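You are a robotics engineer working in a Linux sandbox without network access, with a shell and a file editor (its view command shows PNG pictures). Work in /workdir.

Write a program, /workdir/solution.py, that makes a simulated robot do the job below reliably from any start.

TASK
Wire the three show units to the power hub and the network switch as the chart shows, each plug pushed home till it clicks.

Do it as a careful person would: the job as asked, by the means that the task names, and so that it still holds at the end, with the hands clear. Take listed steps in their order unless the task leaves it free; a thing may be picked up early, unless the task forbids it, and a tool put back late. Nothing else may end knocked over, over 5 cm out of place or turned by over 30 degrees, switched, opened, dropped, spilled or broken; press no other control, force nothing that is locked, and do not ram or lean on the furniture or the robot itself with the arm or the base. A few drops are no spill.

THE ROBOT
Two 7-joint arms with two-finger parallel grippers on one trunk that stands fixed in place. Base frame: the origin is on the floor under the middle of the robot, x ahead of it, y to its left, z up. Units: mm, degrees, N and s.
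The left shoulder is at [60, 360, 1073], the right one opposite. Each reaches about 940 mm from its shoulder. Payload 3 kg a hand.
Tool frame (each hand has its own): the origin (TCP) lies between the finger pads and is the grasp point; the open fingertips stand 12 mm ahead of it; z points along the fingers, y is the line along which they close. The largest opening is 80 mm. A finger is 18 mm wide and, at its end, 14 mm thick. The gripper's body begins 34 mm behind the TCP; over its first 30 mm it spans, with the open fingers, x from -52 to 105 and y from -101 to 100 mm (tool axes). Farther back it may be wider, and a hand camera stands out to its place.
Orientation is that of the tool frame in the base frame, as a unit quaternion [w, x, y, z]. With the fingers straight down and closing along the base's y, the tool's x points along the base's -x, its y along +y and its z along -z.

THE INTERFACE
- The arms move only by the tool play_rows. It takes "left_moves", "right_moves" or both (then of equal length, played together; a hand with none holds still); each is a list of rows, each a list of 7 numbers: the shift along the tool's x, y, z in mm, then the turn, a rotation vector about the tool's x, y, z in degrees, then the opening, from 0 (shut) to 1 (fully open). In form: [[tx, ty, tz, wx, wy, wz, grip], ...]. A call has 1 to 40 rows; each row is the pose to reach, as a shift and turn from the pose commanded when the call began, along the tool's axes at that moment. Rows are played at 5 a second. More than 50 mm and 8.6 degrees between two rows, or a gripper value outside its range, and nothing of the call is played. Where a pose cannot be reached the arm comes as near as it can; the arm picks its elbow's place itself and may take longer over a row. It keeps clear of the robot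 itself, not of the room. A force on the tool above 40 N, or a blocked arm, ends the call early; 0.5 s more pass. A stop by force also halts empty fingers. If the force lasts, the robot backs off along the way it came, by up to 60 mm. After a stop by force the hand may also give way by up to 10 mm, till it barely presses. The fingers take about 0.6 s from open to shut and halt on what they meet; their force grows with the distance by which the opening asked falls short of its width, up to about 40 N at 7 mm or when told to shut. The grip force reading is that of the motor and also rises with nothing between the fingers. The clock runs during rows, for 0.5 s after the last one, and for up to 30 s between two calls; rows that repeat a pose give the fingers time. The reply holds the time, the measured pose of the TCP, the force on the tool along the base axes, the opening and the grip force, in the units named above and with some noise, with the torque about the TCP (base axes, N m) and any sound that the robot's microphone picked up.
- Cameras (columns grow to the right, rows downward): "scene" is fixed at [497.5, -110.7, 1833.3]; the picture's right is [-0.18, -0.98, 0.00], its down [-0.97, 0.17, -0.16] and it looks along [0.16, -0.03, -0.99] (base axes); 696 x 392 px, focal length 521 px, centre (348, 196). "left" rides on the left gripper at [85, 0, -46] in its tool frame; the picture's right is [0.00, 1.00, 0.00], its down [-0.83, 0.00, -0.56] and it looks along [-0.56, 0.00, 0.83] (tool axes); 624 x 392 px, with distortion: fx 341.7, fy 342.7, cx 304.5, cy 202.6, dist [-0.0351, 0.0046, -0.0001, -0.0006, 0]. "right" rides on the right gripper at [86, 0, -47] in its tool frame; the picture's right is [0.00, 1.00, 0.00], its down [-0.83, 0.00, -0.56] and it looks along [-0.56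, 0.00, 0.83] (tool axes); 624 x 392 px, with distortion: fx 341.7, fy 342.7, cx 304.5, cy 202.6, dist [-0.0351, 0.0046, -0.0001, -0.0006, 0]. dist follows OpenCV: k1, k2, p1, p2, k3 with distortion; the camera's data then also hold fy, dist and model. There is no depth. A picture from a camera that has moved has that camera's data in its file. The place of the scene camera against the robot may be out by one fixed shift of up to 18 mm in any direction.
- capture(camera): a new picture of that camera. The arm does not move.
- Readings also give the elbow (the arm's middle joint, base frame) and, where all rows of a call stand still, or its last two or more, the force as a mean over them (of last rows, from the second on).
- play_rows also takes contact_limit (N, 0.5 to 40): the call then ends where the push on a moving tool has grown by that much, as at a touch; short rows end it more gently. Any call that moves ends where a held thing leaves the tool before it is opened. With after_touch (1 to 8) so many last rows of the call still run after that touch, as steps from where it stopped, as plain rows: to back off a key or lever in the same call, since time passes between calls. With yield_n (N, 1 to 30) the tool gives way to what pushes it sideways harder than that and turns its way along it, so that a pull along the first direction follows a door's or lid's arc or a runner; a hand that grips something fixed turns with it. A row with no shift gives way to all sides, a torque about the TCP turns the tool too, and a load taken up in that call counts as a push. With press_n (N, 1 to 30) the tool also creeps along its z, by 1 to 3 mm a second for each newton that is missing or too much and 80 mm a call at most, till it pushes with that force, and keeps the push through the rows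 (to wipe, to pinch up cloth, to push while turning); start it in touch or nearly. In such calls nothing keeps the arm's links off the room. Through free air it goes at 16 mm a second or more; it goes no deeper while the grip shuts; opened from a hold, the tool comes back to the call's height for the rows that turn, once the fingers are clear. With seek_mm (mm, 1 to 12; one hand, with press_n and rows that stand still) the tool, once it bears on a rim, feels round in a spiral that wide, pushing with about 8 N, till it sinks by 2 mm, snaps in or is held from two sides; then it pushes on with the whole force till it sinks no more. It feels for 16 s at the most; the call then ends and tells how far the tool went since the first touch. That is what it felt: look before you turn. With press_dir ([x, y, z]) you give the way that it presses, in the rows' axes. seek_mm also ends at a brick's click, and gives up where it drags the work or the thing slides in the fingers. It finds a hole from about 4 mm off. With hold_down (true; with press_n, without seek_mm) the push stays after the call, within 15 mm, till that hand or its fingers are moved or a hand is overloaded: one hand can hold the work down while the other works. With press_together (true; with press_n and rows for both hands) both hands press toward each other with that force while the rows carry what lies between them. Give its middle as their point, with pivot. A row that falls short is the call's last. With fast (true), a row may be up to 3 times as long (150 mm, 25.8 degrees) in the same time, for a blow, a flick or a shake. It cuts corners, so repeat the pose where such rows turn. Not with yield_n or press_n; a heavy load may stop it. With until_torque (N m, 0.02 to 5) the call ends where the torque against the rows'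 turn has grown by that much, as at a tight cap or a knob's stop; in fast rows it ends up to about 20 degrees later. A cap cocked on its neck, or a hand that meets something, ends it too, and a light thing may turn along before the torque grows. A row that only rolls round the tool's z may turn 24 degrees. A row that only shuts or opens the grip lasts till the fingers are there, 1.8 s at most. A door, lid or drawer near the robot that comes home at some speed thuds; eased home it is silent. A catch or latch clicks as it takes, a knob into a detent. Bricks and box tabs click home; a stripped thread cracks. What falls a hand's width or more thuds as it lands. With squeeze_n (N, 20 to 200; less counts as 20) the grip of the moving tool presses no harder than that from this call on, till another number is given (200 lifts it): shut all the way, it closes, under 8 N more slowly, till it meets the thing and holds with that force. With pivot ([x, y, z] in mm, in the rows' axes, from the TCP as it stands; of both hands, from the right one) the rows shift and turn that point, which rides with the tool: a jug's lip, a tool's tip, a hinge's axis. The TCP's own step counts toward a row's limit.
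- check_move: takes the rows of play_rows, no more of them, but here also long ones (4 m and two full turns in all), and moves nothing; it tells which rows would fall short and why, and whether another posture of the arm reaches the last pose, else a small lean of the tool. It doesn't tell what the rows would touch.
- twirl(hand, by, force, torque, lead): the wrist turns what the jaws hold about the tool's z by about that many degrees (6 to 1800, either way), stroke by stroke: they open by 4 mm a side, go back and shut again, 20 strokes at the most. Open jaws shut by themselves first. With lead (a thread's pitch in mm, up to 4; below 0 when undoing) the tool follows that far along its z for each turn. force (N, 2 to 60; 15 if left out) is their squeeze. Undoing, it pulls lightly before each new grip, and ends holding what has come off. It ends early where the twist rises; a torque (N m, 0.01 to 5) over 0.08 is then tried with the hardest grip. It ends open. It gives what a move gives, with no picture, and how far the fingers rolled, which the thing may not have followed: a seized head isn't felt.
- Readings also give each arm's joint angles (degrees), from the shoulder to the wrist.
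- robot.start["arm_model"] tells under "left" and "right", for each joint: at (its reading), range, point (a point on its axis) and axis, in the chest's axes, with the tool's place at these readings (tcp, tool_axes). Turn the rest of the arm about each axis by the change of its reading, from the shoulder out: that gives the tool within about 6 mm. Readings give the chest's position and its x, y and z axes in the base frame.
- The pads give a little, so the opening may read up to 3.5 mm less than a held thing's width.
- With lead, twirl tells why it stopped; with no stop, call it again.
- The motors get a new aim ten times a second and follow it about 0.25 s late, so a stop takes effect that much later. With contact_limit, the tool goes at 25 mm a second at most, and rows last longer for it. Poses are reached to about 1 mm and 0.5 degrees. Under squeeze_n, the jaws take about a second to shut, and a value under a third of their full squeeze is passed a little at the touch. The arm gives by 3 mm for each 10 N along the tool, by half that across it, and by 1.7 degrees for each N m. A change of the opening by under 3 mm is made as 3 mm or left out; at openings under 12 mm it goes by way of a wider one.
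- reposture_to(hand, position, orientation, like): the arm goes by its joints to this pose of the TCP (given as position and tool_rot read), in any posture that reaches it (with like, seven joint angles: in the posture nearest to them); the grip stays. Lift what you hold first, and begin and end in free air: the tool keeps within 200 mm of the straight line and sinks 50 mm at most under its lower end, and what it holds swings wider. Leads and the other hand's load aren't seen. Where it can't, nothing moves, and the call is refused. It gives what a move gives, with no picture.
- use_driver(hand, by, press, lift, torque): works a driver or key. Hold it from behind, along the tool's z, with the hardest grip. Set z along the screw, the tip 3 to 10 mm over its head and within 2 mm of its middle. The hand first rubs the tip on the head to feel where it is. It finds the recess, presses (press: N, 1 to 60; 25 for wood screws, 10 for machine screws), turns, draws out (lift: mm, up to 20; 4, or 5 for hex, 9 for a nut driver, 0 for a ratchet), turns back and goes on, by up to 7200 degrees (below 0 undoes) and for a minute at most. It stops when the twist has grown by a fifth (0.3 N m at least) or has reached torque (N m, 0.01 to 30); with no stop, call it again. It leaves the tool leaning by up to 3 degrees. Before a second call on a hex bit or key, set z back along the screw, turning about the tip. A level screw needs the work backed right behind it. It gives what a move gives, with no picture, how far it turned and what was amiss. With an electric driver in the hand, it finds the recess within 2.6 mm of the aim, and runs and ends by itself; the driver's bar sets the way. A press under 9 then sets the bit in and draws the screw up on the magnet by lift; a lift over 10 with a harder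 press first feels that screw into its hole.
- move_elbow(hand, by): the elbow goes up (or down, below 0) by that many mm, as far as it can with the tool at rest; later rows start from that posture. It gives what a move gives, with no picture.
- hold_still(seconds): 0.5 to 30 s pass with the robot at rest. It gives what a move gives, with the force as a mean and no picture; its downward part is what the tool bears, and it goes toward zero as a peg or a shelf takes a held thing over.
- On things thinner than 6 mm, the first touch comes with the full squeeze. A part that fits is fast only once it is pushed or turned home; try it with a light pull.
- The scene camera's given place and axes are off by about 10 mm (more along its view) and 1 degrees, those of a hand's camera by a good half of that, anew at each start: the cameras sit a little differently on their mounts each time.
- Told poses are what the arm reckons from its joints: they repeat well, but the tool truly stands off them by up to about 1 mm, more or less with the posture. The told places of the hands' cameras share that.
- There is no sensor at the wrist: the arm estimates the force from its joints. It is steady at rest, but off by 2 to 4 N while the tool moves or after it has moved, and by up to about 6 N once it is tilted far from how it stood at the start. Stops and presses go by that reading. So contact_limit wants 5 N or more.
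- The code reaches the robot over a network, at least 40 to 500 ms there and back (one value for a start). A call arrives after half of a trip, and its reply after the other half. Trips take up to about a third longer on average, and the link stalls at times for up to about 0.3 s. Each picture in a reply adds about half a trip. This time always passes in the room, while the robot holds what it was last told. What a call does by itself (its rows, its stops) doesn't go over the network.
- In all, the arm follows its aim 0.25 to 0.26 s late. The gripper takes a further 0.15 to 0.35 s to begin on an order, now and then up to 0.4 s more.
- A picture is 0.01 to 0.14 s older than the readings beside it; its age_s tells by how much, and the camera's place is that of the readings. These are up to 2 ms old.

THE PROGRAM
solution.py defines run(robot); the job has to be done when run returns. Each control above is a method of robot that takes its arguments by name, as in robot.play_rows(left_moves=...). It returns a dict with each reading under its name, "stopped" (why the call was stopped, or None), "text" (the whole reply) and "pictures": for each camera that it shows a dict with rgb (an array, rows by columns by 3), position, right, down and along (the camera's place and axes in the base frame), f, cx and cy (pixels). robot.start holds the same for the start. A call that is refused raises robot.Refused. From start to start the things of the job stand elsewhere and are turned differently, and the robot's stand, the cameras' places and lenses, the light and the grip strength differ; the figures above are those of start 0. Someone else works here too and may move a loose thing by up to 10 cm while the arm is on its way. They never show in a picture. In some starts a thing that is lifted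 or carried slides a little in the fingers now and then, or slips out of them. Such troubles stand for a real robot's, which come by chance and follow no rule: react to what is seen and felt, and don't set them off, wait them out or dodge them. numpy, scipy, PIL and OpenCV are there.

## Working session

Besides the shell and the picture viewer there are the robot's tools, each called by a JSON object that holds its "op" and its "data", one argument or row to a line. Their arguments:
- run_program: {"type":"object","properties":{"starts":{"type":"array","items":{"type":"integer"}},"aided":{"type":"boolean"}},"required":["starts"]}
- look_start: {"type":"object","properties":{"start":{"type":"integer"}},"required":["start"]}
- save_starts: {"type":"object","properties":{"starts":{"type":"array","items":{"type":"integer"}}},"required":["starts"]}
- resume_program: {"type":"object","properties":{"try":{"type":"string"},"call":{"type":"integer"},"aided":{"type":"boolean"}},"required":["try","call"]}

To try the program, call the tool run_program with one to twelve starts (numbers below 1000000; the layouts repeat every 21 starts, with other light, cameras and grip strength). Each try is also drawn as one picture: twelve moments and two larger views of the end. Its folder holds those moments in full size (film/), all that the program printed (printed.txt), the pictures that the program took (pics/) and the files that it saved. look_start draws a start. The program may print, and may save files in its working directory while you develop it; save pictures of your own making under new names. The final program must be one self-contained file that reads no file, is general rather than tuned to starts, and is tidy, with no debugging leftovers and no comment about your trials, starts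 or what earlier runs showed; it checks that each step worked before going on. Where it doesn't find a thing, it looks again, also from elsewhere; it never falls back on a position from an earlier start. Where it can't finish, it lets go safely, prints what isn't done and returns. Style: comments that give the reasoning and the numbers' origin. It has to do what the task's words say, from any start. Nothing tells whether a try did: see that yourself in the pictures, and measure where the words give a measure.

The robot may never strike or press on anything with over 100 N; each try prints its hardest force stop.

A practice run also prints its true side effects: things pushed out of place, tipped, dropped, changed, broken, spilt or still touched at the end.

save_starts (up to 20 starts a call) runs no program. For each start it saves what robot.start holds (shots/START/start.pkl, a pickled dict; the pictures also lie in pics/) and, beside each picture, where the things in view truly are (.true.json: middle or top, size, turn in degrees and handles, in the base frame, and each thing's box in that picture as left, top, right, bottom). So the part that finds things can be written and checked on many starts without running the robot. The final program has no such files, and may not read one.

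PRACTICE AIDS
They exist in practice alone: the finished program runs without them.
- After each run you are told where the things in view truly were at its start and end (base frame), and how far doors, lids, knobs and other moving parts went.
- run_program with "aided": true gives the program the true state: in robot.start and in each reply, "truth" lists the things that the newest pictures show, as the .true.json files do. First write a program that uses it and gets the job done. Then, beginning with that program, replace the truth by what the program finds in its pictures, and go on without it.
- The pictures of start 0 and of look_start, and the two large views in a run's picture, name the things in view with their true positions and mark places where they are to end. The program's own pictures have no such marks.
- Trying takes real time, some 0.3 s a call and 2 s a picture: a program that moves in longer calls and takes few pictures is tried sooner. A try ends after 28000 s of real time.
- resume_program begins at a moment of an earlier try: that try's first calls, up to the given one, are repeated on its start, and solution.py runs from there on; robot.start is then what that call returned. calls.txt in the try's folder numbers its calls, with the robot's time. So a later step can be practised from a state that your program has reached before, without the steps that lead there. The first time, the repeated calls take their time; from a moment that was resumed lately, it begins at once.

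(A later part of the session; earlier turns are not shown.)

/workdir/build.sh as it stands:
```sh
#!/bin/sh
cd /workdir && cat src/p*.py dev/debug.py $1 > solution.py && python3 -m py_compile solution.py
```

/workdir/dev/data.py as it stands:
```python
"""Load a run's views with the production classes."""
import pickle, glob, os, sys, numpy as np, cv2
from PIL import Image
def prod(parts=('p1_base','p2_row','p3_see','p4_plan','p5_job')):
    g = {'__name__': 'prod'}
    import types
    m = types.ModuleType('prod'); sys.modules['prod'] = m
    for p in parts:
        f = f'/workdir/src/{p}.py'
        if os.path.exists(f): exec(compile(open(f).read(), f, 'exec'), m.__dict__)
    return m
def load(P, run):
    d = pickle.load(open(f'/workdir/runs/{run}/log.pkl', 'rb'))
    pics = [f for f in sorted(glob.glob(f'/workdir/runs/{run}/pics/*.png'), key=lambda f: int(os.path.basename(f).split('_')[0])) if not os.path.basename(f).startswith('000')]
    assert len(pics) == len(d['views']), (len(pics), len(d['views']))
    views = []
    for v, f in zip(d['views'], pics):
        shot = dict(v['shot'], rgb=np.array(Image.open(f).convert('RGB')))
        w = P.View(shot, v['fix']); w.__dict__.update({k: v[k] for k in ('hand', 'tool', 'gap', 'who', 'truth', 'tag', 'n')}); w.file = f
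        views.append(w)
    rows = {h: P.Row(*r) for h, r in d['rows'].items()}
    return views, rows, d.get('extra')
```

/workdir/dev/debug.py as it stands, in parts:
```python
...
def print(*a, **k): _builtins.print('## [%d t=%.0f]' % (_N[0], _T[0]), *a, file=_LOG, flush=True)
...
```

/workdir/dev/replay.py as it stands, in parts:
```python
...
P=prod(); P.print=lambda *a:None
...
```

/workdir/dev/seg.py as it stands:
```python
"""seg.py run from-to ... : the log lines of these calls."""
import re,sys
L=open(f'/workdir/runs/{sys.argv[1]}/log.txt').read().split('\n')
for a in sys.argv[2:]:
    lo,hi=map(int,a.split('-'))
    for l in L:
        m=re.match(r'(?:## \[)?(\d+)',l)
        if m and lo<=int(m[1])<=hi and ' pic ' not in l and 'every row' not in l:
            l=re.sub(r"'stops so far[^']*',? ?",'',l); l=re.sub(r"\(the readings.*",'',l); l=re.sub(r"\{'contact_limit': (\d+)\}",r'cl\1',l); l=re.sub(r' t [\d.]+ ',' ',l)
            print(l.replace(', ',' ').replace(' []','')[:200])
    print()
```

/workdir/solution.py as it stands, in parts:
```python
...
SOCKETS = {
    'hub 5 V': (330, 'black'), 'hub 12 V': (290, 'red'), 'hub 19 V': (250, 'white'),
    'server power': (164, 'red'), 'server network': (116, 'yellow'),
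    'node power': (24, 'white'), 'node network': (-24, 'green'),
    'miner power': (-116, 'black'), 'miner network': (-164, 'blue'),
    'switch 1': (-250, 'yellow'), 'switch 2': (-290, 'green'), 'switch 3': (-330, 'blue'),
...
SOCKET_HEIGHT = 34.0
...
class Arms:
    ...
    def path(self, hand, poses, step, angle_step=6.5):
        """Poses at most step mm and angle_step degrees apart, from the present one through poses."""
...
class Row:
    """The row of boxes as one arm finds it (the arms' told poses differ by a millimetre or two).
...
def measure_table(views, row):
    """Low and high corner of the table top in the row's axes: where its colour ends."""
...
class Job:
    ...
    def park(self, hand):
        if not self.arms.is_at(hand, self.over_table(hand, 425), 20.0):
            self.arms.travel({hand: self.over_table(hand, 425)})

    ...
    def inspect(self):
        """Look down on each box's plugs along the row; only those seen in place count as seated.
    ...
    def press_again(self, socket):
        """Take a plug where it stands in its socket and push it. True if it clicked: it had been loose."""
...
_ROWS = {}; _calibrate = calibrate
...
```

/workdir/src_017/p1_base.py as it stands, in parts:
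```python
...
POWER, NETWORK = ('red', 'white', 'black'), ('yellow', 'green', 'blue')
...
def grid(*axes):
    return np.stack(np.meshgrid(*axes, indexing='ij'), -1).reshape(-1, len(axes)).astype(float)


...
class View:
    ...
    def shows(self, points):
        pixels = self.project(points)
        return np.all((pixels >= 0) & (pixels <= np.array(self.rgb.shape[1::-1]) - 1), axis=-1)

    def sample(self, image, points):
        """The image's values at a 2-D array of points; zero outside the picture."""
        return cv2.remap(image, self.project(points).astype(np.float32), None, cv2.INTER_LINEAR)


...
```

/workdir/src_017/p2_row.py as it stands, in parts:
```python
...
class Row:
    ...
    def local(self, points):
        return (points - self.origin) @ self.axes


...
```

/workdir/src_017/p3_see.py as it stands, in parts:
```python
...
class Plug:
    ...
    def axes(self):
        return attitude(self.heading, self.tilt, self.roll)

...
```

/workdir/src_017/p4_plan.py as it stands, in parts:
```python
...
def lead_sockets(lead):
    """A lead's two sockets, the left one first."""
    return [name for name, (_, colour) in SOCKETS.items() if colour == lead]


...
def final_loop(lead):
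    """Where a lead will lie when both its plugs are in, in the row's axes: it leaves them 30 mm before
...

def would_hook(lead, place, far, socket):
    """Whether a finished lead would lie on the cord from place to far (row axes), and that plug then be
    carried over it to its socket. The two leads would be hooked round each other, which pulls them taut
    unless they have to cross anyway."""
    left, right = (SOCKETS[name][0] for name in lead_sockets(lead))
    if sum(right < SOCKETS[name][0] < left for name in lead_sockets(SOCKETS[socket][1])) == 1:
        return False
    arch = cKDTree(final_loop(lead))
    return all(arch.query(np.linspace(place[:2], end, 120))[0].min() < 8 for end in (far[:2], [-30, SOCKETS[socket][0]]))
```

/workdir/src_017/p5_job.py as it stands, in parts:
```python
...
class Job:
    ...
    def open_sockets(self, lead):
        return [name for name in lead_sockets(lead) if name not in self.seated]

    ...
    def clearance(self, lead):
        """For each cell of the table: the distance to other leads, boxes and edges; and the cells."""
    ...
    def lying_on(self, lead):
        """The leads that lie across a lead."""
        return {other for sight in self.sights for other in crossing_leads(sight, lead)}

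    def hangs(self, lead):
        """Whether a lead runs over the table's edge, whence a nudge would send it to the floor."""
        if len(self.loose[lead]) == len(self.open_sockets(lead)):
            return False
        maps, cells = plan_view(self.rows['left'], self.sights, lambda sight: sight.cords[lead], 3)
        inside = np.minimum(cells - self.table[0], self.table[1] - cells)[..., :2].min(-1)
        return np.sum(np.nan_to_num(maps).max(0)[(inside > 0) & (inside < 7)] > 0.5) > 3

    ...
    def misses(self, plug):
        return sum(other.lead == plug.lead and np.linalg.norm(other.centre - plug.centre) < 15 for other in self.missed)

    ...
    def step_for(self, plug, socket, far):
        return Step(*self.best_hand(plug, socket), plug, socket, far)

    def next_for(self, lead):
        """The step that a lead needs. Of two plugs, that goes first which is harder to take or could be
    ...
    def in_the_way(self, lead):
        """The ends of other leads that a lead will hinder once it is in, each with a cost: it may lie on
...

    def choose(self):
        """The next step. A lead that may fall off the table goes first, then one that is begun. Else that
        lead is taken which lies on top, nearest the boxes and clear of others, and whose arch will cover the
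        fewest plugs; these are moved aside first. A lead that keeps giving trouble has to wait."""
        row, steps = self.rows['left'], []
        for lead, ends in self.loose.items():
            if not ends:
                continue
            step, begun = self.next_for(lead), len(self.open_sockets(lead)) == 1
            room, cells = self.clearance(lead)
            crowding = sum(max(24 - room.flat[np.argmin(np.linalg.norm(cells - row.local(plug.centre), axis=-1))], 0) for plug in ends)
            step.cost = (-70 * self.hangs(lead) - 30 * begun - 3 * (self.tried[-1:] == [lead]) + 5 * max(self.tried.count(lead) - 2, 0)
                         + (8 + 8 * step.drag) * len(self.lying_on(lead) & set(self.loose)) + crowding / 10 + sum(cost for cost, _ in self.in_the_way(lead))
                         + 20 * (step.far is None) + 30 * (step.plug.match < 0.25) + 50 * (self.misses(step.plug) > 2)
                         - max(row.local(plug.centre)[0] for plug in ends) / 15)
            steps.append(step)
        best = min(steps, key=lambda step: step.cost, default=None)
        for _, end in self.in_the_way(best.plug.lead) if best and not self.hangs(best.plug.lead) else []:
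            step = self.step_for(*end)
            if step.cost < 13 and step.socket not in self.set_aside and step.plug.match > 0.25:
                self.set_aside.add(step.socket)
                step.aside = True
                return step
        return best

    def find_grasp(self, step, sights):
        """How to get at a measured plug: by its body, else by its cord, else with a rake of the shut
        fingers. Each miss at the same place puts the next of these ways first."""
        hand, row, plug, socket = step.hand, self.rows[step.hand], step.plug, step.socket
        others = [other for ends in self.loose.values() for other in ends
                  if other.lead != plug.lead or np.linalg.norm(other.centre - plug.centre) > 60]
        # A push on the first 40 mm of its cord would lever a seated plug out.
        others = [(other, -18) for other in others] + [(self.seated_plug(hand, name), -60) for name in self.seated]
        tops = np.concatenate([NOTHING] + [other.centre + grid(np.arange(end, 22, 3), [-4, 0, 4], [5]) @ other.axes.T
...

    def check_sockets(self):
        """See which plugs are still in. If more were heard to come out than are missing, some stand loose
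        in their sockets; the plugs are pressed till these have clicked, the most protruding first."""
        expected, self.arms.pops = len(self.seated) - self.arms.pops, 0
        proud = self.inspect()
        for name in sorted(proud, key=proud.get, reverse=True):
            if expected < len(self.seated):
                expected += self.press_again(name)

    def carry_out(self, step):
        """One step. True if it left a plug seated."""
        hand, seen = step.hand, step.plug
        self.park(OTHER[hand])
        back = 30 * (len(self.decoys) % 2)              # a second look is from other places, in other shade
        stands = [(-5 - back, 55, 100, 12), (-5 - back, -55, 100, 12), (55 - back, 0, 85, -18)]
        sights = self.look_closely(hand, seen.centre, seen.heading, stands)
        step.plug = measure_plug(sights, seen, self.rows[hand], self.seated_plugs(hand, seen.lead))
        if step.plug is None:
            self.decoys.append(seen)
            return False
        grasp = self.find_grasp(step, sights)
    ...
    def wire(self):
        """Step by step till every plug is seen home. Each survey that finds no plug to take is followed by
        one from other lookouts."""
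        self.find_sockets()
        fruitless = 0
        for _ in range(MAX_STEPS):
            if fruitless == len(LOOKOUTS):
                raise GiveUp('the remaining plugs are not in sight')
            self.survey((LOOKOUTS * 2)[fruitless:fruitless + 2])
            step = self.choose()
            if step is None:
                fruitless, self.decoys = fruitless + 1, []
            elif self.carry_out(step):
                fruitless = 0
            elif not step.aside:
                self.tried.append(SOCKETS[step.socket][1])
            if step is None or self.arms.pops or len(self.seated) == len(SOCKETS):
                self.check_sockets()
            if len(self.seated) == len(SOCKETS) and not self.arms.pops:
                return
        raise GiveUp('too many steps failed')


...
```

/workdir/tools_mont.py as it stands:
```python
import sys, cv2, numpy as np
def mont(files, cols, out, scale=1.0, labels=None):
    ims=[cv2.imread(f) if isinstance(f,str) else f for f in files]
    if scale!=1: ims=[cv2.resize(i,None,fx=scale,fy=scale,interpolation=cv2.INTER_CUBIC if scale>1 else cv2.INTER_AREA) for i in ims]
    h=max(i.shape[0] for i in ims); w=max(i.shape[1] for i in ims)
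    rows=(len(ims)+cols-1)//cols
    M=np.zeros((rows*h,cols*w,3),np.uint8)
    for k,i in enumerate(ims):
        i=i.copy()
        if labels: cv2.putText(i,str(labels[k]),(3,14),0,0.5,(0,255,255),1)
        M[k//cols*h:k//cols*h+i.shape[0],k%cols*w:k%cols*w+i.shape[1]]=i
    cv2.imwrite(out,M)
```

View /workdir/v/a.png

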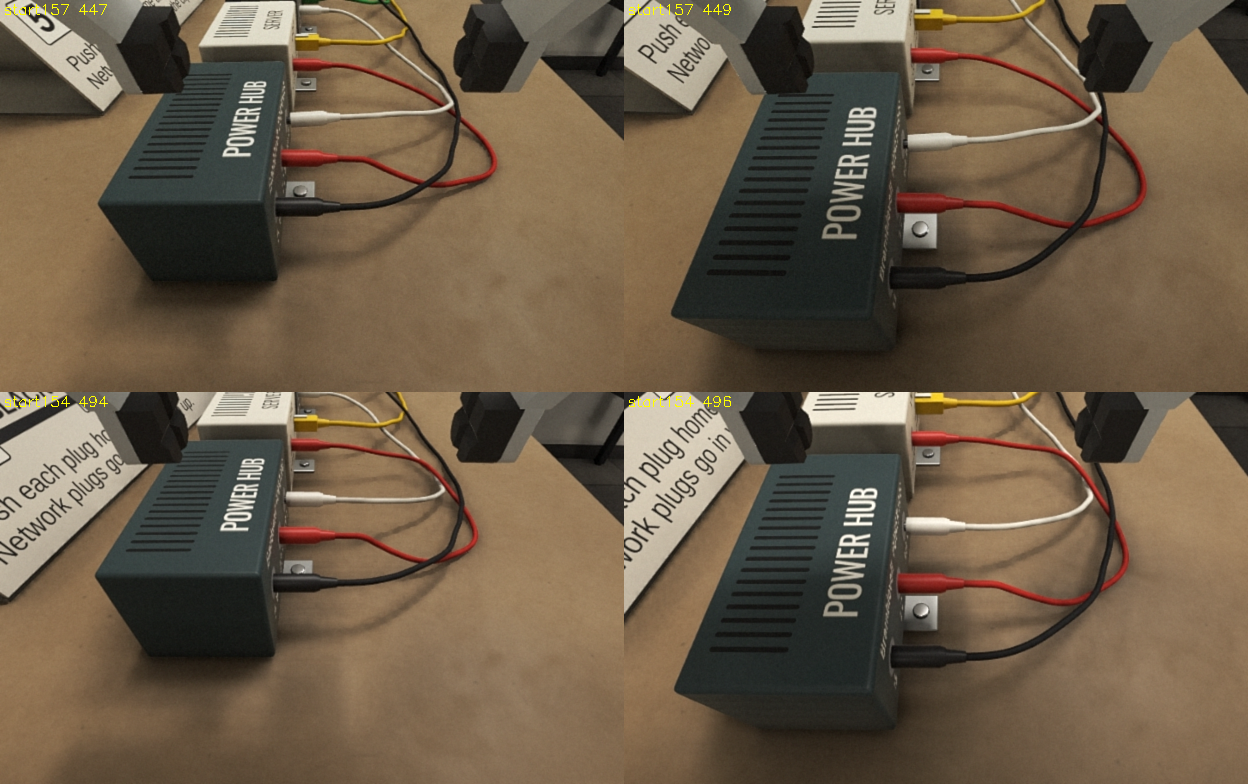

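```bash
cd /workdir && ls runs/017_start157; python3 - <<'EOF'
import glob,re,numpy as np
rows=[]
for f in sorted(glob.glob('runs/01[567]_*/log.txt')):
    L=re.findall(r'inspected (\{.*\})',open(f).read())
    if not L: continue
    d=eval(L[-1])
    if len(d)<12: continue
    names=['hub 5 V','hub 12 V','hub 19 V','server power','node power','miner power','server network','node network','miner network','switch 1','switch 2','switch 3']
    v=np.array([d[n] for n in names]); rows.append(v)
    print(f[5:17],' '.join('%5.1f'%x for x in v),' max-med %.1f'%(v.max()-np.median(v)))
R=np.array(rows); print(np.median(R,0).round(1), R.std(0).round(1))
EOF
```

```text
calls.txt
film
film.png
log.pkl
log.txt
pics
printed.txt
solution.py
015_start100  -0.8   0.0  -1.5  -0.3  -1.2  -1.9  -1.2  -1.8  -0.9  -1.2  -1.0  -1.0  max-med 1.1
015_start103  -0.5  -0.1  -1.0   0.5  -1.1  -1.3  -0.9  -0.8  -0.2  -0.7  -0.5  -0.2  max-med 1.1
015_start106  -0.9  -0.1  -0.9  -0.0  -0.3  -1.8  -0.9  -0.9  -0.6  -0.9  -0.5  -0.4  max-med 0.8
015_start110  -1.0   0.5   0.0   0.7  -1.9  -2.3  -0.5  -0.9  -0.7  -1.0  -0.7  -0.5  max-med 1.4
015_start111  -0.7  -0.1  -0.5   0.5   0.9  -2.3  -0.7  -0.3  -1.2  -1.5  -1.3  -1.1  max-med 1.6
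015_start114  -1.0  -0.3  -1.0   0.1   0.2  -1.3  -0.9  -0.7  -0.7  -0.7  -0.8  -0.6  max-med 0.9
015_start116  -1.1  -0.6  -1.1  -0.2  -0.3  -2.0  -1.3  -1.5   0.2  -0.6  -0.6  -0.1  max-med 0.8
015_start118   0.1   1.0   0.3   0.9   0.7  -1.0  -0.3  -0.1  -0.3  -0.6   0.2  -0.3  max-med 1.0
015_start119  -0.5   0.1  -0.5   0.3   0.3  -1.2  -1.0  -0.3  -0.7  -0.9  -0.8  -0.4  max-med 0.8
015_start120   0.7   0.7  -0.4   1.2  -1.3  -1.0  -0.1  -0.7  -0.2  -1.1  -0.8  -0.5  max-med 1.6
015_start122   0.2   0.2  -0.9   0.4   0.4  -2.1  -0.9  -0.9  -1.2  -1.8  -1.6  -1.4  max-med 1.3
015_start125   0.3   0.9   2.0   1.0  -0.3  -1.5  -0.2  -0.4  -0.5  -0.8  -0.5  -0.5  max-med 2.4
016_start105  -1.5   0.4  -0.2   0.6  -1.4  -1.8  -0.5  -0.6  -0.7  -1.0  -0.9  -0.8  max-med 1.4
016_start107  -0.9   0.3  -0.0   1.2   0.7  -1.8  -0.4  -0.2  -0.5  -1.0  -0.9  -0.4  max-med 1.6
016_start108   0.1   0.2   0.8  -0.1   0.4  -1.8  -0.3  -1.4  -0.4  -0.6  -0.8  -0.5  max-med 1.1
016_start109  -0.8  -0.2  -0.1  -0.0  -1.6  -1.3  -1.2  -0.3  -0.3  -0.2  -0.2  -0.1  max-med 0.2
016_start112  -1.0  -0.1  -0.3   0.1   0.7   0.6  -1.1  -0.6   0.7   0.0   0.1   0.3  max-med 0.6
016_start113  -1.0   0.8  -0.9   1.1   0.1  -2.5   0.2  -0.0  -0.3  -0.9  -0.7  -0.4  max-med 1.5
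016_start117  -1.6  -0.5  -1.0  -0.4  -1.9  -2.0  -1.5  -1.1  -0.9  -1.2  -1.3  -0.9  max-med 0.7
016_start123  -0.4   0.2  -0.2   0.5  -1.2  -0.9  -0.4  -0.6  -0.5  -1.0  -0.7  -0.6  max-med 1.1
016_start127  -0.7   0.2   0.1  -0.0   0.6  -1.0  -1.1  -1.4  -0.3  -0.8  -0.7  -0.5  max-med 1.2
016_start135  -0.5   0.6   0.0   0.7   0.6  -2.2  -0.6  -0.9  -1.3  -1.4  -1.2  -1.0  max-med 1.4
016_start146  -0.8   0.4  -0.6   0.5  -0.4  -1.3  -0.8   0.2  -0.2  -0.5  -0.4  -0.2  max-med 0.9
017_start147  -0.6   0.3  -0.3   0.3  -1.3  -0.6  -0.9  -0.3  -0.2  -0.3  -0.0  -0.2  max-med 0.6
017_start148  -0.1   0.2  -0.3   0.4  -1.7  -3.1  -0.7  -1.0  -0.6  -1.0  -0.9  -0.6  max-med 1.0
017_start149  -1.3  -0.6  -3.2   0.2  -0.6  -0.8  -1.1  -1.3  -0.2  -0.2  -0.3   0.6  max-med 1.2
017_start150  -0.5   0.0  -0.7   0.3   0.0  -3.4  -0.9  -0.8  -0.2  -1.0  -1.0  -0.7  max-med 1.0
017_start151   0.0   0.4  -1.2   0.8  -1.4  -1.3  -0.4  -0.6  -0.6  -1.0  -0.6  -0.6  max-med 1.4
017_start152  -0.5   0.3  -0.1   0.5   0.3  -0.7  -0.8  -0.9   0.4  -0.2  -0.3   0.0  max-med 0.7
017_start153   0.2   0.9   0.3   1.2   0.4  -2.7   0.1  -0.4  -0.6  -0.7  -0.7  -0.4  max-med 1.4
017_start154  -0.8  -0.0   1.2   0.2  -0.3  -2.9  -1.0  -1.2  -0.7  -1.4  -1.3  -0.9  max-med 2.0
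017_start156  -0.6   0.1  -0.4   0.6  -2.6  -0.6  -0.7  -0.3   0.3  -0.1   0.0   0.4  max-med 0.8
017_start157  -0.6   0.2   3.8   0.1   0.6  -0.3  -0.9   0.5   0.4   0.4   0.6   0.8  max-med 3.4
017_start162   0.2   0.8   0.5   1.1  -1.9  -1.6   0.1  -1.2  -0.6  -1.3  -1.4  -1.0  max-med 1.9
017_start167  -1.1  -0.1  -0.5   0.7   0.8  -0.4  -0.9   0.0   0.1  -0.6  -0.6  -0.4  max-med 1.2
[-0.6  0.2 -0.3  0.5 -0.3 -1.5 -0.8 -0.7 -0.5 -0.9 -0.7 -0.5] [0.5 0.4 1.1 0.4 1.  0.8 0.4 0.5 0.5 0.5 0.5 0.5]
```

```bash
cd /workdir/dev && grep -n "heard" ../runs/017_start157/log.txt | sed 's/.*\(heard[^,]*\).*/\1/' | sort | uniq -c; cat > t20.py <<'EOF'
from replay import *
from tools_mont import mont
run,name=sys.argv[1],sys.argv[2]; lo,hi=int(sys.argv[3]),int(sys.argv[4])
views,rows,_=load(P,run); ims=[];lab=[]
for v in views:
    if not lo<=v.n<=hi or v.hand!='left': continue
    row=rows[v.hand]; c=row.sockets[name]-10*row.axes[:,0]
    if not v.shows(c): continue
    cells=P.grid(np.arange(15,-45,-0.4),np.arange(30,-30,-0.4),[0]).reshape(150,150,3); pts=row.sockets[name]+cells@row.axes.T
    im=v.sample(v.rgb,pts)[...,::-1].copy(); cv2.line(im,(0,int(15/0.4)),(20,int(15/0.4)),(0,255,0),1); ims.append(im); lab.append(str(v.n))
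mont(ims,10,'/workdir/v/a.png',1,lab)
EOF
python3 t20.py 017_start157 'hub 19 V' 130 450
```

```text
     12 heard: snap'
```

View /workdir/v/a.png

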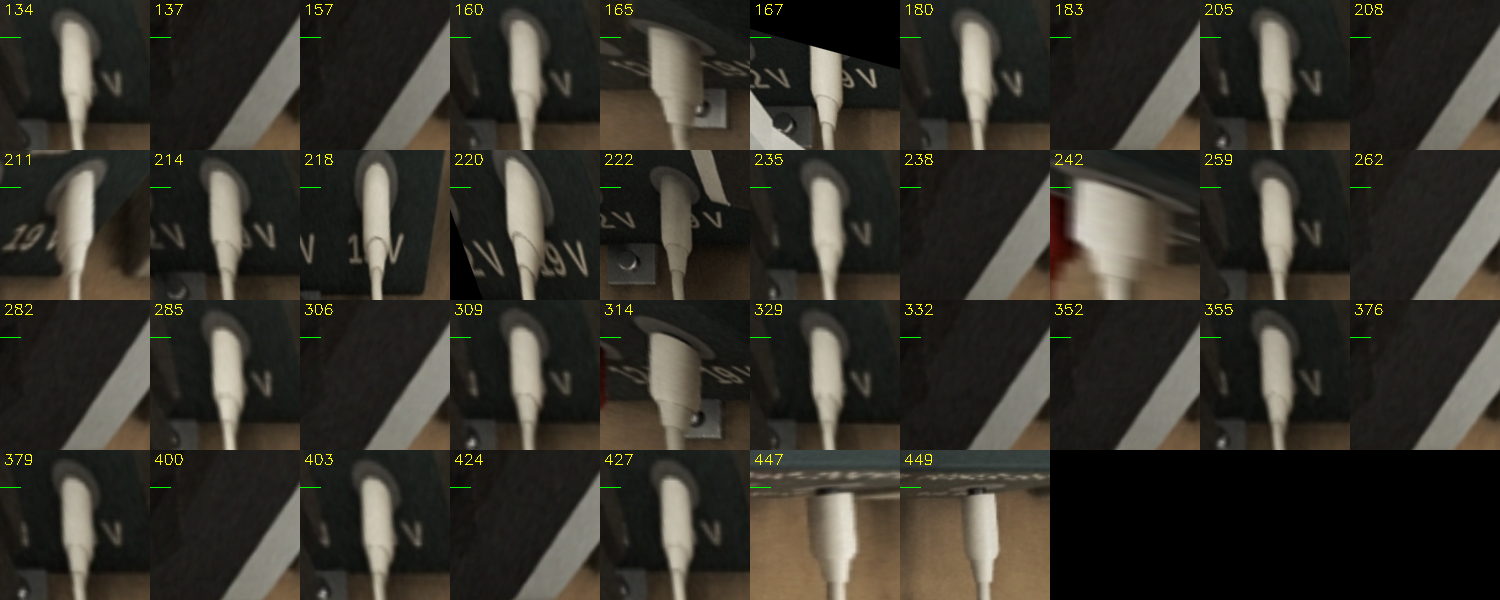

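```bash
cd /workdir && ls dev; tail -n 12 runs/017_start157/calls.txt | cut -c1-150; grep "row " runs/017_start157/log.txt | grep "##"
```

```text
ba0.py
base.py
cam.py
collect.py
data.py
debug.py
ends.py
exp_common.py
exp_roll.py
exp_slide.py
ins.py
pic.py
replay.py
seg.py
show.py
steps.py
sum.sh
t1.py
t10.py
t11.py
t12.py
t13.py
t14.py
t15.py
t16.py
t17.py
t18.py
t19.py
t2.py
t20.py
t3.py
t4.py
t5.py
t6.py
t7.py
t8.py
t9.py
462 1020.7 s capture
463 1023.2 s play_rows
464 1023.6 s capture
465 1025.3 s play_rows
466 1025.7 s capture
467 1029.9 s play_rows
468 1032.4 s play_rows
469 1032.8 s capture
470 1033.4 s capture
471 1036.2 s play_rows
472 1036.5 s capture
473 1037.0 s capture
## [20 t=36] row left [799.9 -48.9 739.5] -0.04 [ 0.4  5.5 -2.3 -0.1  0.4  0.2]
## [37 t=62] row right [799.6 -48.6 740.8] 0.11 [ 0.9 -2.4 -1.7 -0.8  0.4 -0.7]
```

```bash
cd /workdir && cat > dev/mkexp.py <<'EOF'
"""python3 dev/mkexp.py RUN body.py : solution.py = src + harness + a run() that restores the job's calibration."""
import sys,pickle,subprocess; sys.path[:0]=['/workdir','/workdir/dev']
from data import *
P=prod(); run=sys.argv[1]; views,rows,_=load(P,run); d=pickle.load(open(f'/workdir/runs/{run}/log.pkl','rb'))
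table=P.measure_table([v for v in views if v.who in('<listcomp>','picture_table')][:4],rows['left'])
fix={v['hand']:v['fix'].tolist() for v in d['views']}
src=f'''
def _run(robot):
    job = Job(robot); job.table = np.array({table.tolist()})
    job.rows = {{h: Row(np.array(r[0]), r[1]) for h, r in {({h:(r[0].tolist(),float(r[1])) for h,r in d['rows'].items()})}.items()}}
    _ROWS.update({{h: (r.origin + [0, 0, SOCKET_HEIGHT], r.heading) for h, r in job.rows.items()}})
    job.arms.camera_fix = {{h: np.array(f) for h, f in {fix}.items()}}
'''+''.join('    '+l for l in open(sys.argv[2]))
open('/tmp/exp.py','w').write(src); subprocess.run(['/workdir/build.sh','/tmp/exp.py'])
EOF
cat > /tmp/body.py <<'EOF'
job.clicked = set(SOCKETS); job.seated = set(SOCKETS)
print('again', job.press_again('hub 19 V'))
job.inspect()
for hand in job.rows: job.park(hand)
EOF
python3 dev/mkexp.py 017_start157 /tmp/body.py; tail -n 12 solution.py | cut -c1-200
```

```text
        _pickle.dump(dict(views=_VIEWS, rows=_ROWS, extra=globals().get('_EXTRA')), open('log.pkl', 'wb'))
        print('END real %.0f cpu %.0f' % (_time.time() - _T0, _time.process_time()))

def _run(robot):
    job = Job(robot); job.table = np.array([[-271.0, -547.0, 0.0], [150.0, 547.0, 0.0]])
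    job.rows = {h: Row(np.array(r[0]), r[1]) for h, r in {'left': ([799.934034989398, -48.90084538049219, 773.5332341266197], -0.0353344858538529), 'right': ([799.5769139054469, -48.61150341734992, 77
    _ROWS.update({h: (r.origin + [0, 0, SOCKET_HEIGHT], r.heading) for h, r in job.rows.items()})
    job.arms.camera_fix = {h: np.array(f) for h, f in {'left': [0.4090572291901158, 5.535875703715419, -2.3252737470289575, -0.08749849465849721, 0.3852793130293514, 0.20604065765444704], 'right': [0.
    job.clicked = set(SOCKETS); job.seated = set(SOCKETS)
    print('again', job.press_again('hub 19 V'))
    job.inspect()
    for hand in job.rows: job.park(hand)
```

{"op": "resume_program", "data": {
  "try": "017_start157",
  "call": 467
}}

```text
start 157: the program ran to its end; ended at 1094 s after 36 calls; force stops 1, the hardest at 40 N; side effects: none; picture: runs/018_start157/film.png
truly, at the start (base frame, mm): red power lead middle [748.0, 203.0, 743.0]; red power plug middle [740.0, 380.0, 745.0], turned 2.0 degrees; red power plug middle [755.0, 25.0, 745.0], turned -178.0 degrees; blue network lead middle [600.0, -157.0, 743.0]; blue network plug middle [621.0, -335.0, 746.0], turned -173.0 degrees; blue network plug middle [580.0, 21.0, 750.0], turned 7.0 degrees; white power lead middle [706.0, 198.0, 743.0]; white power plug middle [712.0, 12.0, 745.0], turned -178.0 degrees; white power plug middle [700.0, 384.0, 745.0], turned 2.0 degrees; yellow network lead middle [661.0, -9.0, 743.0]; yellow network plug middle [664.0, 249.0, 746.0], turned -1.0 degrees; yellow network plug middle [658.0, -266.0, 746.0], turned 179.0 degrees; black power lead middle [568.0, -47.0, 742.0]; black power plug middle [616.0, 245.0, 745.0], turned -6.0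 degrees; black power plug middle [553.0, -339.0, 745.0], turned -172.0 degrees; green network lead middle [725.0, -265.0, 743.0]
truly, at the end (base frame, mm): red power lead middle [698.0, 184.0, 756.0]; red power plug middle [788.0, 240.0, 774.0], turned -90.0 degrees; red power plug middle [788.0, 114.0, 774.0], turned -89.0 degrees; blue network lead middle [701.0, -293.0, 763.0]; blue network plug middle [790.0, -380.0, 775.0], turned -90.0 degrees; blue network plug middle [790.0, -214.0, 775.0], turned -90.0 degrees; white power lead middle [707.0, 97.0, 761.0]; white power plug middle [787.0, -25.0, 774.0], turned -93.0 degrees; white power plug middle [788.0, 200.0, 774.0], turned -90.0 degrees; yellow network lead middle [695.0, -116.0, 756.0]; yellow network plug middle [790.0, 66.0, 775.0], turned -90.0 degrees; yellow network plug middle [790.0, -300.0, 775.0], turned -90.0 degrees; black power lead middle [688.0, 57.0, 756.0]; black power plug middle [788.0, 280.0, 774.0], turned -90.0 degrees; black power plug middle [788.0, -166.0, 774.0], turned -90.0 degrees; green network lead middle [705.0, -206.0, 757.0]
```

```bash
cd /workdir && grep -v "pic\|look_closely" runs/018_start157/log.txt | cut -c1-330; python3 dev/seg.py 017_start157 222-234 | cut -c1-200
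```

```text
1 press_again left  t 1032.3 [764.3, 201.7, 868.1] F [-0.9, 0.2, 2.0] gap 79.8 ['stops so far: 1, the hardest at 40 N']
2 touch_down left  t 1034.3 [773.2, 201.9, 820.0] F [-0.3, -0.4, 1.1] gap 16.8 ['stops so far: 1, the hardest at 40 N']
3 touch_down left  t 1035.9 [775.9, 200.9, 802.1] F [-0.5, 1.2, 1.1] gap 16.8 ['stops so far: 1, the hardest at 40 N']
4 touch_down left {'contact_limit': 8} t 1038.8 [779.0, 201.1, 780.9] F [-0.9, -0.3, 1.6] gap 16.8 ['stops so far: 1, the hardest at 40 N']
5 press_again left  t 1040.6 [778.8, 200.3, 780.6] F [-1.4, -2.6, 2.0] gap 9.0 ['stops so far: 1, the hardest at 40 N']
6 press_again left {'press_n': 27} t 1045.5 [786.9, 200.1, 779.0] F [-24.3, -2.3, 3.1] gap 9.0 ['stops so far: 1, the hardest at 40 N']
7 let_go left  t 1047.2 [789.1, 200.9, 780.7] F [-8.5, -2.5, 1.3] gap 21.8 ['stops so far: 1, the hardest at 40 N']
8 withdraw left  t 1049.1 [785.9, 200.8, 850.3] F [-0.9, -1.0, 0.7] gap 22.0 ['stops so far: 1, the hardest at 40 N']
## [8 t=1049] again False
17 park left  t 1065.0 [596.1, 377.0, 945.6] F [0.2, -1.0, 0.8] gap 80.0 ['stops so far: 1, the hardest at 40 N']
## [29 t=1081] inspected {'hub 19 V': -0.5, 'hub 5 V': -0.3, 'hub 12 V': 0.4, 'server power': 0.4, 'server network': -0.8, 'node power': 0.7, 'node network': 0.3, 'miner network': 0.5, 'miner power': -0.3, 'switch 1': 0.4, 'switch 3': 0.8, 'switch 2': 0.7}
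30 park right  t 1086.0 [596.0, -474.5, 947.0] F [-0.4, -0.8, 1.1] gap 80.0 ['stops so far: 1, the hardest at 40 N']
## [36 t=1093] END real 915 cpu 3
## [222 t=491] measured red[695.4 123.0 744.8] h-15 t0.3 r0 m0.70
## [223 t=491] grasp left [691.1 124.2 753.0] h-15 p10 r0 w10.2 q3.7 DIRECT c0.0
224 touch_down left  [684.3 126.7 792.8] F [-1.0 -0.3 0.2] gap 16.8
225 touch_down left  [687.5 124.7 773.8] F [0.1 0.2 1.1] gap 16.8
226 touch_down left cl8 [691.2 123.9 753.8] F [-1.8 1.8 3.0] gap 16.8
227 pick left  [691.1 123.9 753.9] F [-0.6 0.9 0.9] gap 9.0
228 pick left cl16 [669.8 134.8 816.8] F [5.5 0.8 -2.9] gap 9.0 ['touch']
229 push_home left cl14 [759.9 114.4 782.1] F [-0.8 1.3 -0.1] gap 9.0
230 push_home left cl10 [772.9 115.8 781.8] F [-1.1 1.6 -0.2] gap 9.0
231 press left {'seek_mm': 5 'press_n': 27} [784.5 114.0 782.5] F [-1.2 0.8 -0.4] gap 8.7 ['the left tool went since the first touch: [9.2 -0.1 0.3]' 'heard: snap' 'stopped in row 5 (left hand): it sa
232 let_go left  [784.5 114.0 782.6] F [-0.8 0.5 -0.1] gap 22.0
233 withdraw left  [780.5 113.7 849.3] F [-0.1 0.8 -0.2] gap 22.0
234 picture_table left+right  [596.2 91.2 946.1] F [0.4 -0.2 -0.2] gap 80.0
```

```bash
cd /workdir && grep -h " press " runs/017_*/log.txt | grep -v snap | cut -c1-260 | head -8; python3 - <<'EOF'
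p='src/p4_plan.py'; s=open(p).read()
old=s[s.index('def would_hook'):]
new='''def would_cross(lead, start, end):
    """Whether a finished lead would lie on the straight line between two places, in the row's axes."""
    return cKDTree(final_loop(lead)).query(np.linspace(start[:2], end[:2], 120))[0].min() < 8


def would_hook(lead, place, far, socket):
    """Whether a finished lead would lie on the cord from place to far, and that plug then be carried
    over it to its socket. The two leads would be hooked round each other, which pulls them taut
    unless they have to cross anyway."""
    left, right = (SOCKETS[name][0] for name in lead_sockets(lead))
    must_cross = sum(right < SOCKETS[name][0] < left for name in lead_sockets(SOCKETS[socket][1])) == 1
    return not must_cross and would_cross(lead, place, far) and would_cross(lead, place, [-30, SOCKETS[socket][0]])
'''
open(p,'w').write(s.replace(old,new))
p='src/p5_job.py'; s=open(p).read()
old=s[s.index('    def choose(self):'):s.index('    def find_grasp(')]
new='''    def lateness(self, step, steps):
        """How long a lead's step should wait. A lead that may fall off the table goes first, then one that
        is begun. Else a lead is preferred that lies on top, near the boxes and clear of others, and whose
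        arch will hinder the others least. A lead that keeps giving trouble, or is in doubt, has to wait."""
        row, lead = self.rows['left'], step.plug.lead
        places = row.local(np.array([plug.centre for plug in self.loose[lead]]))
        room, cells = self.clearance(lead)
        crowding = sum(max(24 - room.flat[np.argmin(np.linalg.norm(cells - place, axis=-1))], 0) for place in places)
        pinned = sum(would_cross(lead, row.local(other.plug.centre), row.local(other.far))
                     for other in steps if other is not step and other.drag and other.far is not None)
        urgency = 70 * self.hangs(lead) + 30 * (len(self.open_sockets(lead)) == 1) + 3 * (self.tried[-1:] == [lead])
        order = ((8 + 8 * step.drag) * len(self.lying_on(lead) & set(self.loose)) - places[:, 0].max() / 15
                 + crowding / 10 + 14 * pinned + sum(cost for cost, _ in self.in_the_way(lead)))
        trouble = (5 * max(self.tried.count(lead) - 2, 0) + 20 * (step.far is None) + 30 * (step.plug.match < 0.25)
                   + 50 * (self.misses(step.plug) > 2))
        return order + trouble - urgency

    def choose(self):
        """The next step, or None. Plugs that the chosen lead would hinder are moved aside first, once each."""
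        steps = [self.next_for(lead) for lead, plugs in self.loose.items() if plugs]
        best = min(steps, key=lambda step: self.lateness(step, steps), default=None)
        for _, end in self.in_the_way(best.plug.lead) if best and not self.hangs(best.plug.lead) else []:
            step = self.step_for(*end)
            if step.cost < 13 and step.socket not in self.set_aside and step.plug.match > 0.25:
                self.set_aside.add(step.socket)
                step.aside = True
                return step
        return best

'''
s=s.replace(old,new)
old=s[s.index('    def check_sockets(self):'):s.index('    def carry_out(')]
new='''    def check_sockets(self):
        """See which plugs are still in, and press those that stand out; the pictures tell that to about 1 mm.
        If more were heard to come out than are missing, some stand loose in their sockets; the plugs are
        pressed till these have clicked, the most protruding first."""
        expected, self.arms.pops = len(self.seated) - self.arms.pops, 0
        proud = self.inspect()
        for name in sorted(proud, key=proud.get, reverse=True):
            if expected < len(self.seated) or proud[name] > 1.5:
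                expected += self.press_again(name)

    def finish(self):
        """A round plug has no clip, and a tug on its cord draws it out a little without a sound; so each gets
        a last push. True if every plug is then seen home."""
        for name, (_, lead) in SOCKETS.items():
            if lead in POWER:
                self.press_again(name)
        self.check_sockets()
        return len(self.seated) == len(SOCKETS) and not self.arms.pops

'''
s=s.replace(old,new)
s=s.replace('''            if step is None or self.arms.pops or len(self.seated) == len(SOCKETS):
                self.check_sockets()
            if len(self.seated) == len(SOCKETS) and not self.arms.pops:
                return
''','''            if step is None or self.arms.pops:
                self.check_sockets()
            if len(self.seated) == len(SOCKETS) and self.finish():
                return
''')
open(p,'w').write(s)
EOF
```

```text
107 press left {'seek_mm': 5, 'press_n': 27} t 244.6 [778.5, 23.4, 779.2] F [-7.4, -1.4, -2.8] gap 9.0 ['the left tool went since the first touch: [3.9, 0.2, -1.6]']
396 press left {'seek_mm': 5, 'press_n': 27} t 860.6 [778.8, 329.4, 784.0] F [-9.4, -1.2, -0.8] gap 9.0 ['the left tool went since the first touch: [4.0, 0.5, 2.0]']
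84 press right {'seek_mm': 5, 'press_n': 27} t 201.5 [780.3, -163.6, 786.2] F [-3.3, -0.3, 1.9] gap 13.3 ['the right tool went since the first touch: [5.0, 0.0, 2.4]', 'stopped in row 5 (right hand): it sank and bears again, or is held from two sides; the comm
178 press right {'seek_mm': 5, 'press_n': 27} t 396.4 [779.4, -241.0, 790.9] F [-1.3, -0.2, -0.4] gap 13.1 ['the right tool went since the first touch: [5.6, -1.7, 4.3]', 'stopped in row 5 (right hand): it sank and bears again, or is held from two sides; the c
202 press left {'seek_mm': 5, 'press_n': 27} t 464.7 [779.4, 300.3, 781.0] F [-6.1, -1.2, -1.3] gap 9.0 ['the left tool went since the first touch: [3.5, 0.5, 0.4]']
351 press left {'seek_mm': 5, 'press_n': 27} t 791.6 [778.1, 380.3, 780.8] F [-9.5, 0.2, 0.4] gap 9.0 ['the left tool went since the first touch: [3.5, 0.2, -1.8]']
523 press right {'seek_mm': 5, 'press_n': 27} t 1087.9 [780.1, -263.0, 780.0] F [-1.8, -0.1, 2.9] gap 13.2 ['the right tool went since the first touch: [6.9, -0.9, -0.5]', 'stopped in row 5 (right hand): it sank and bears again, or is held from two sides; the 
150 press left {'seek_mm': 5, 'press_n': 27} t 320.6 [778.8, 300.2, 781.3] F [-5.6, 1.8, -2.9] gap 9.0 ['the left tool went since the first touch: [3.4, 0.2, -0.8]']
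```

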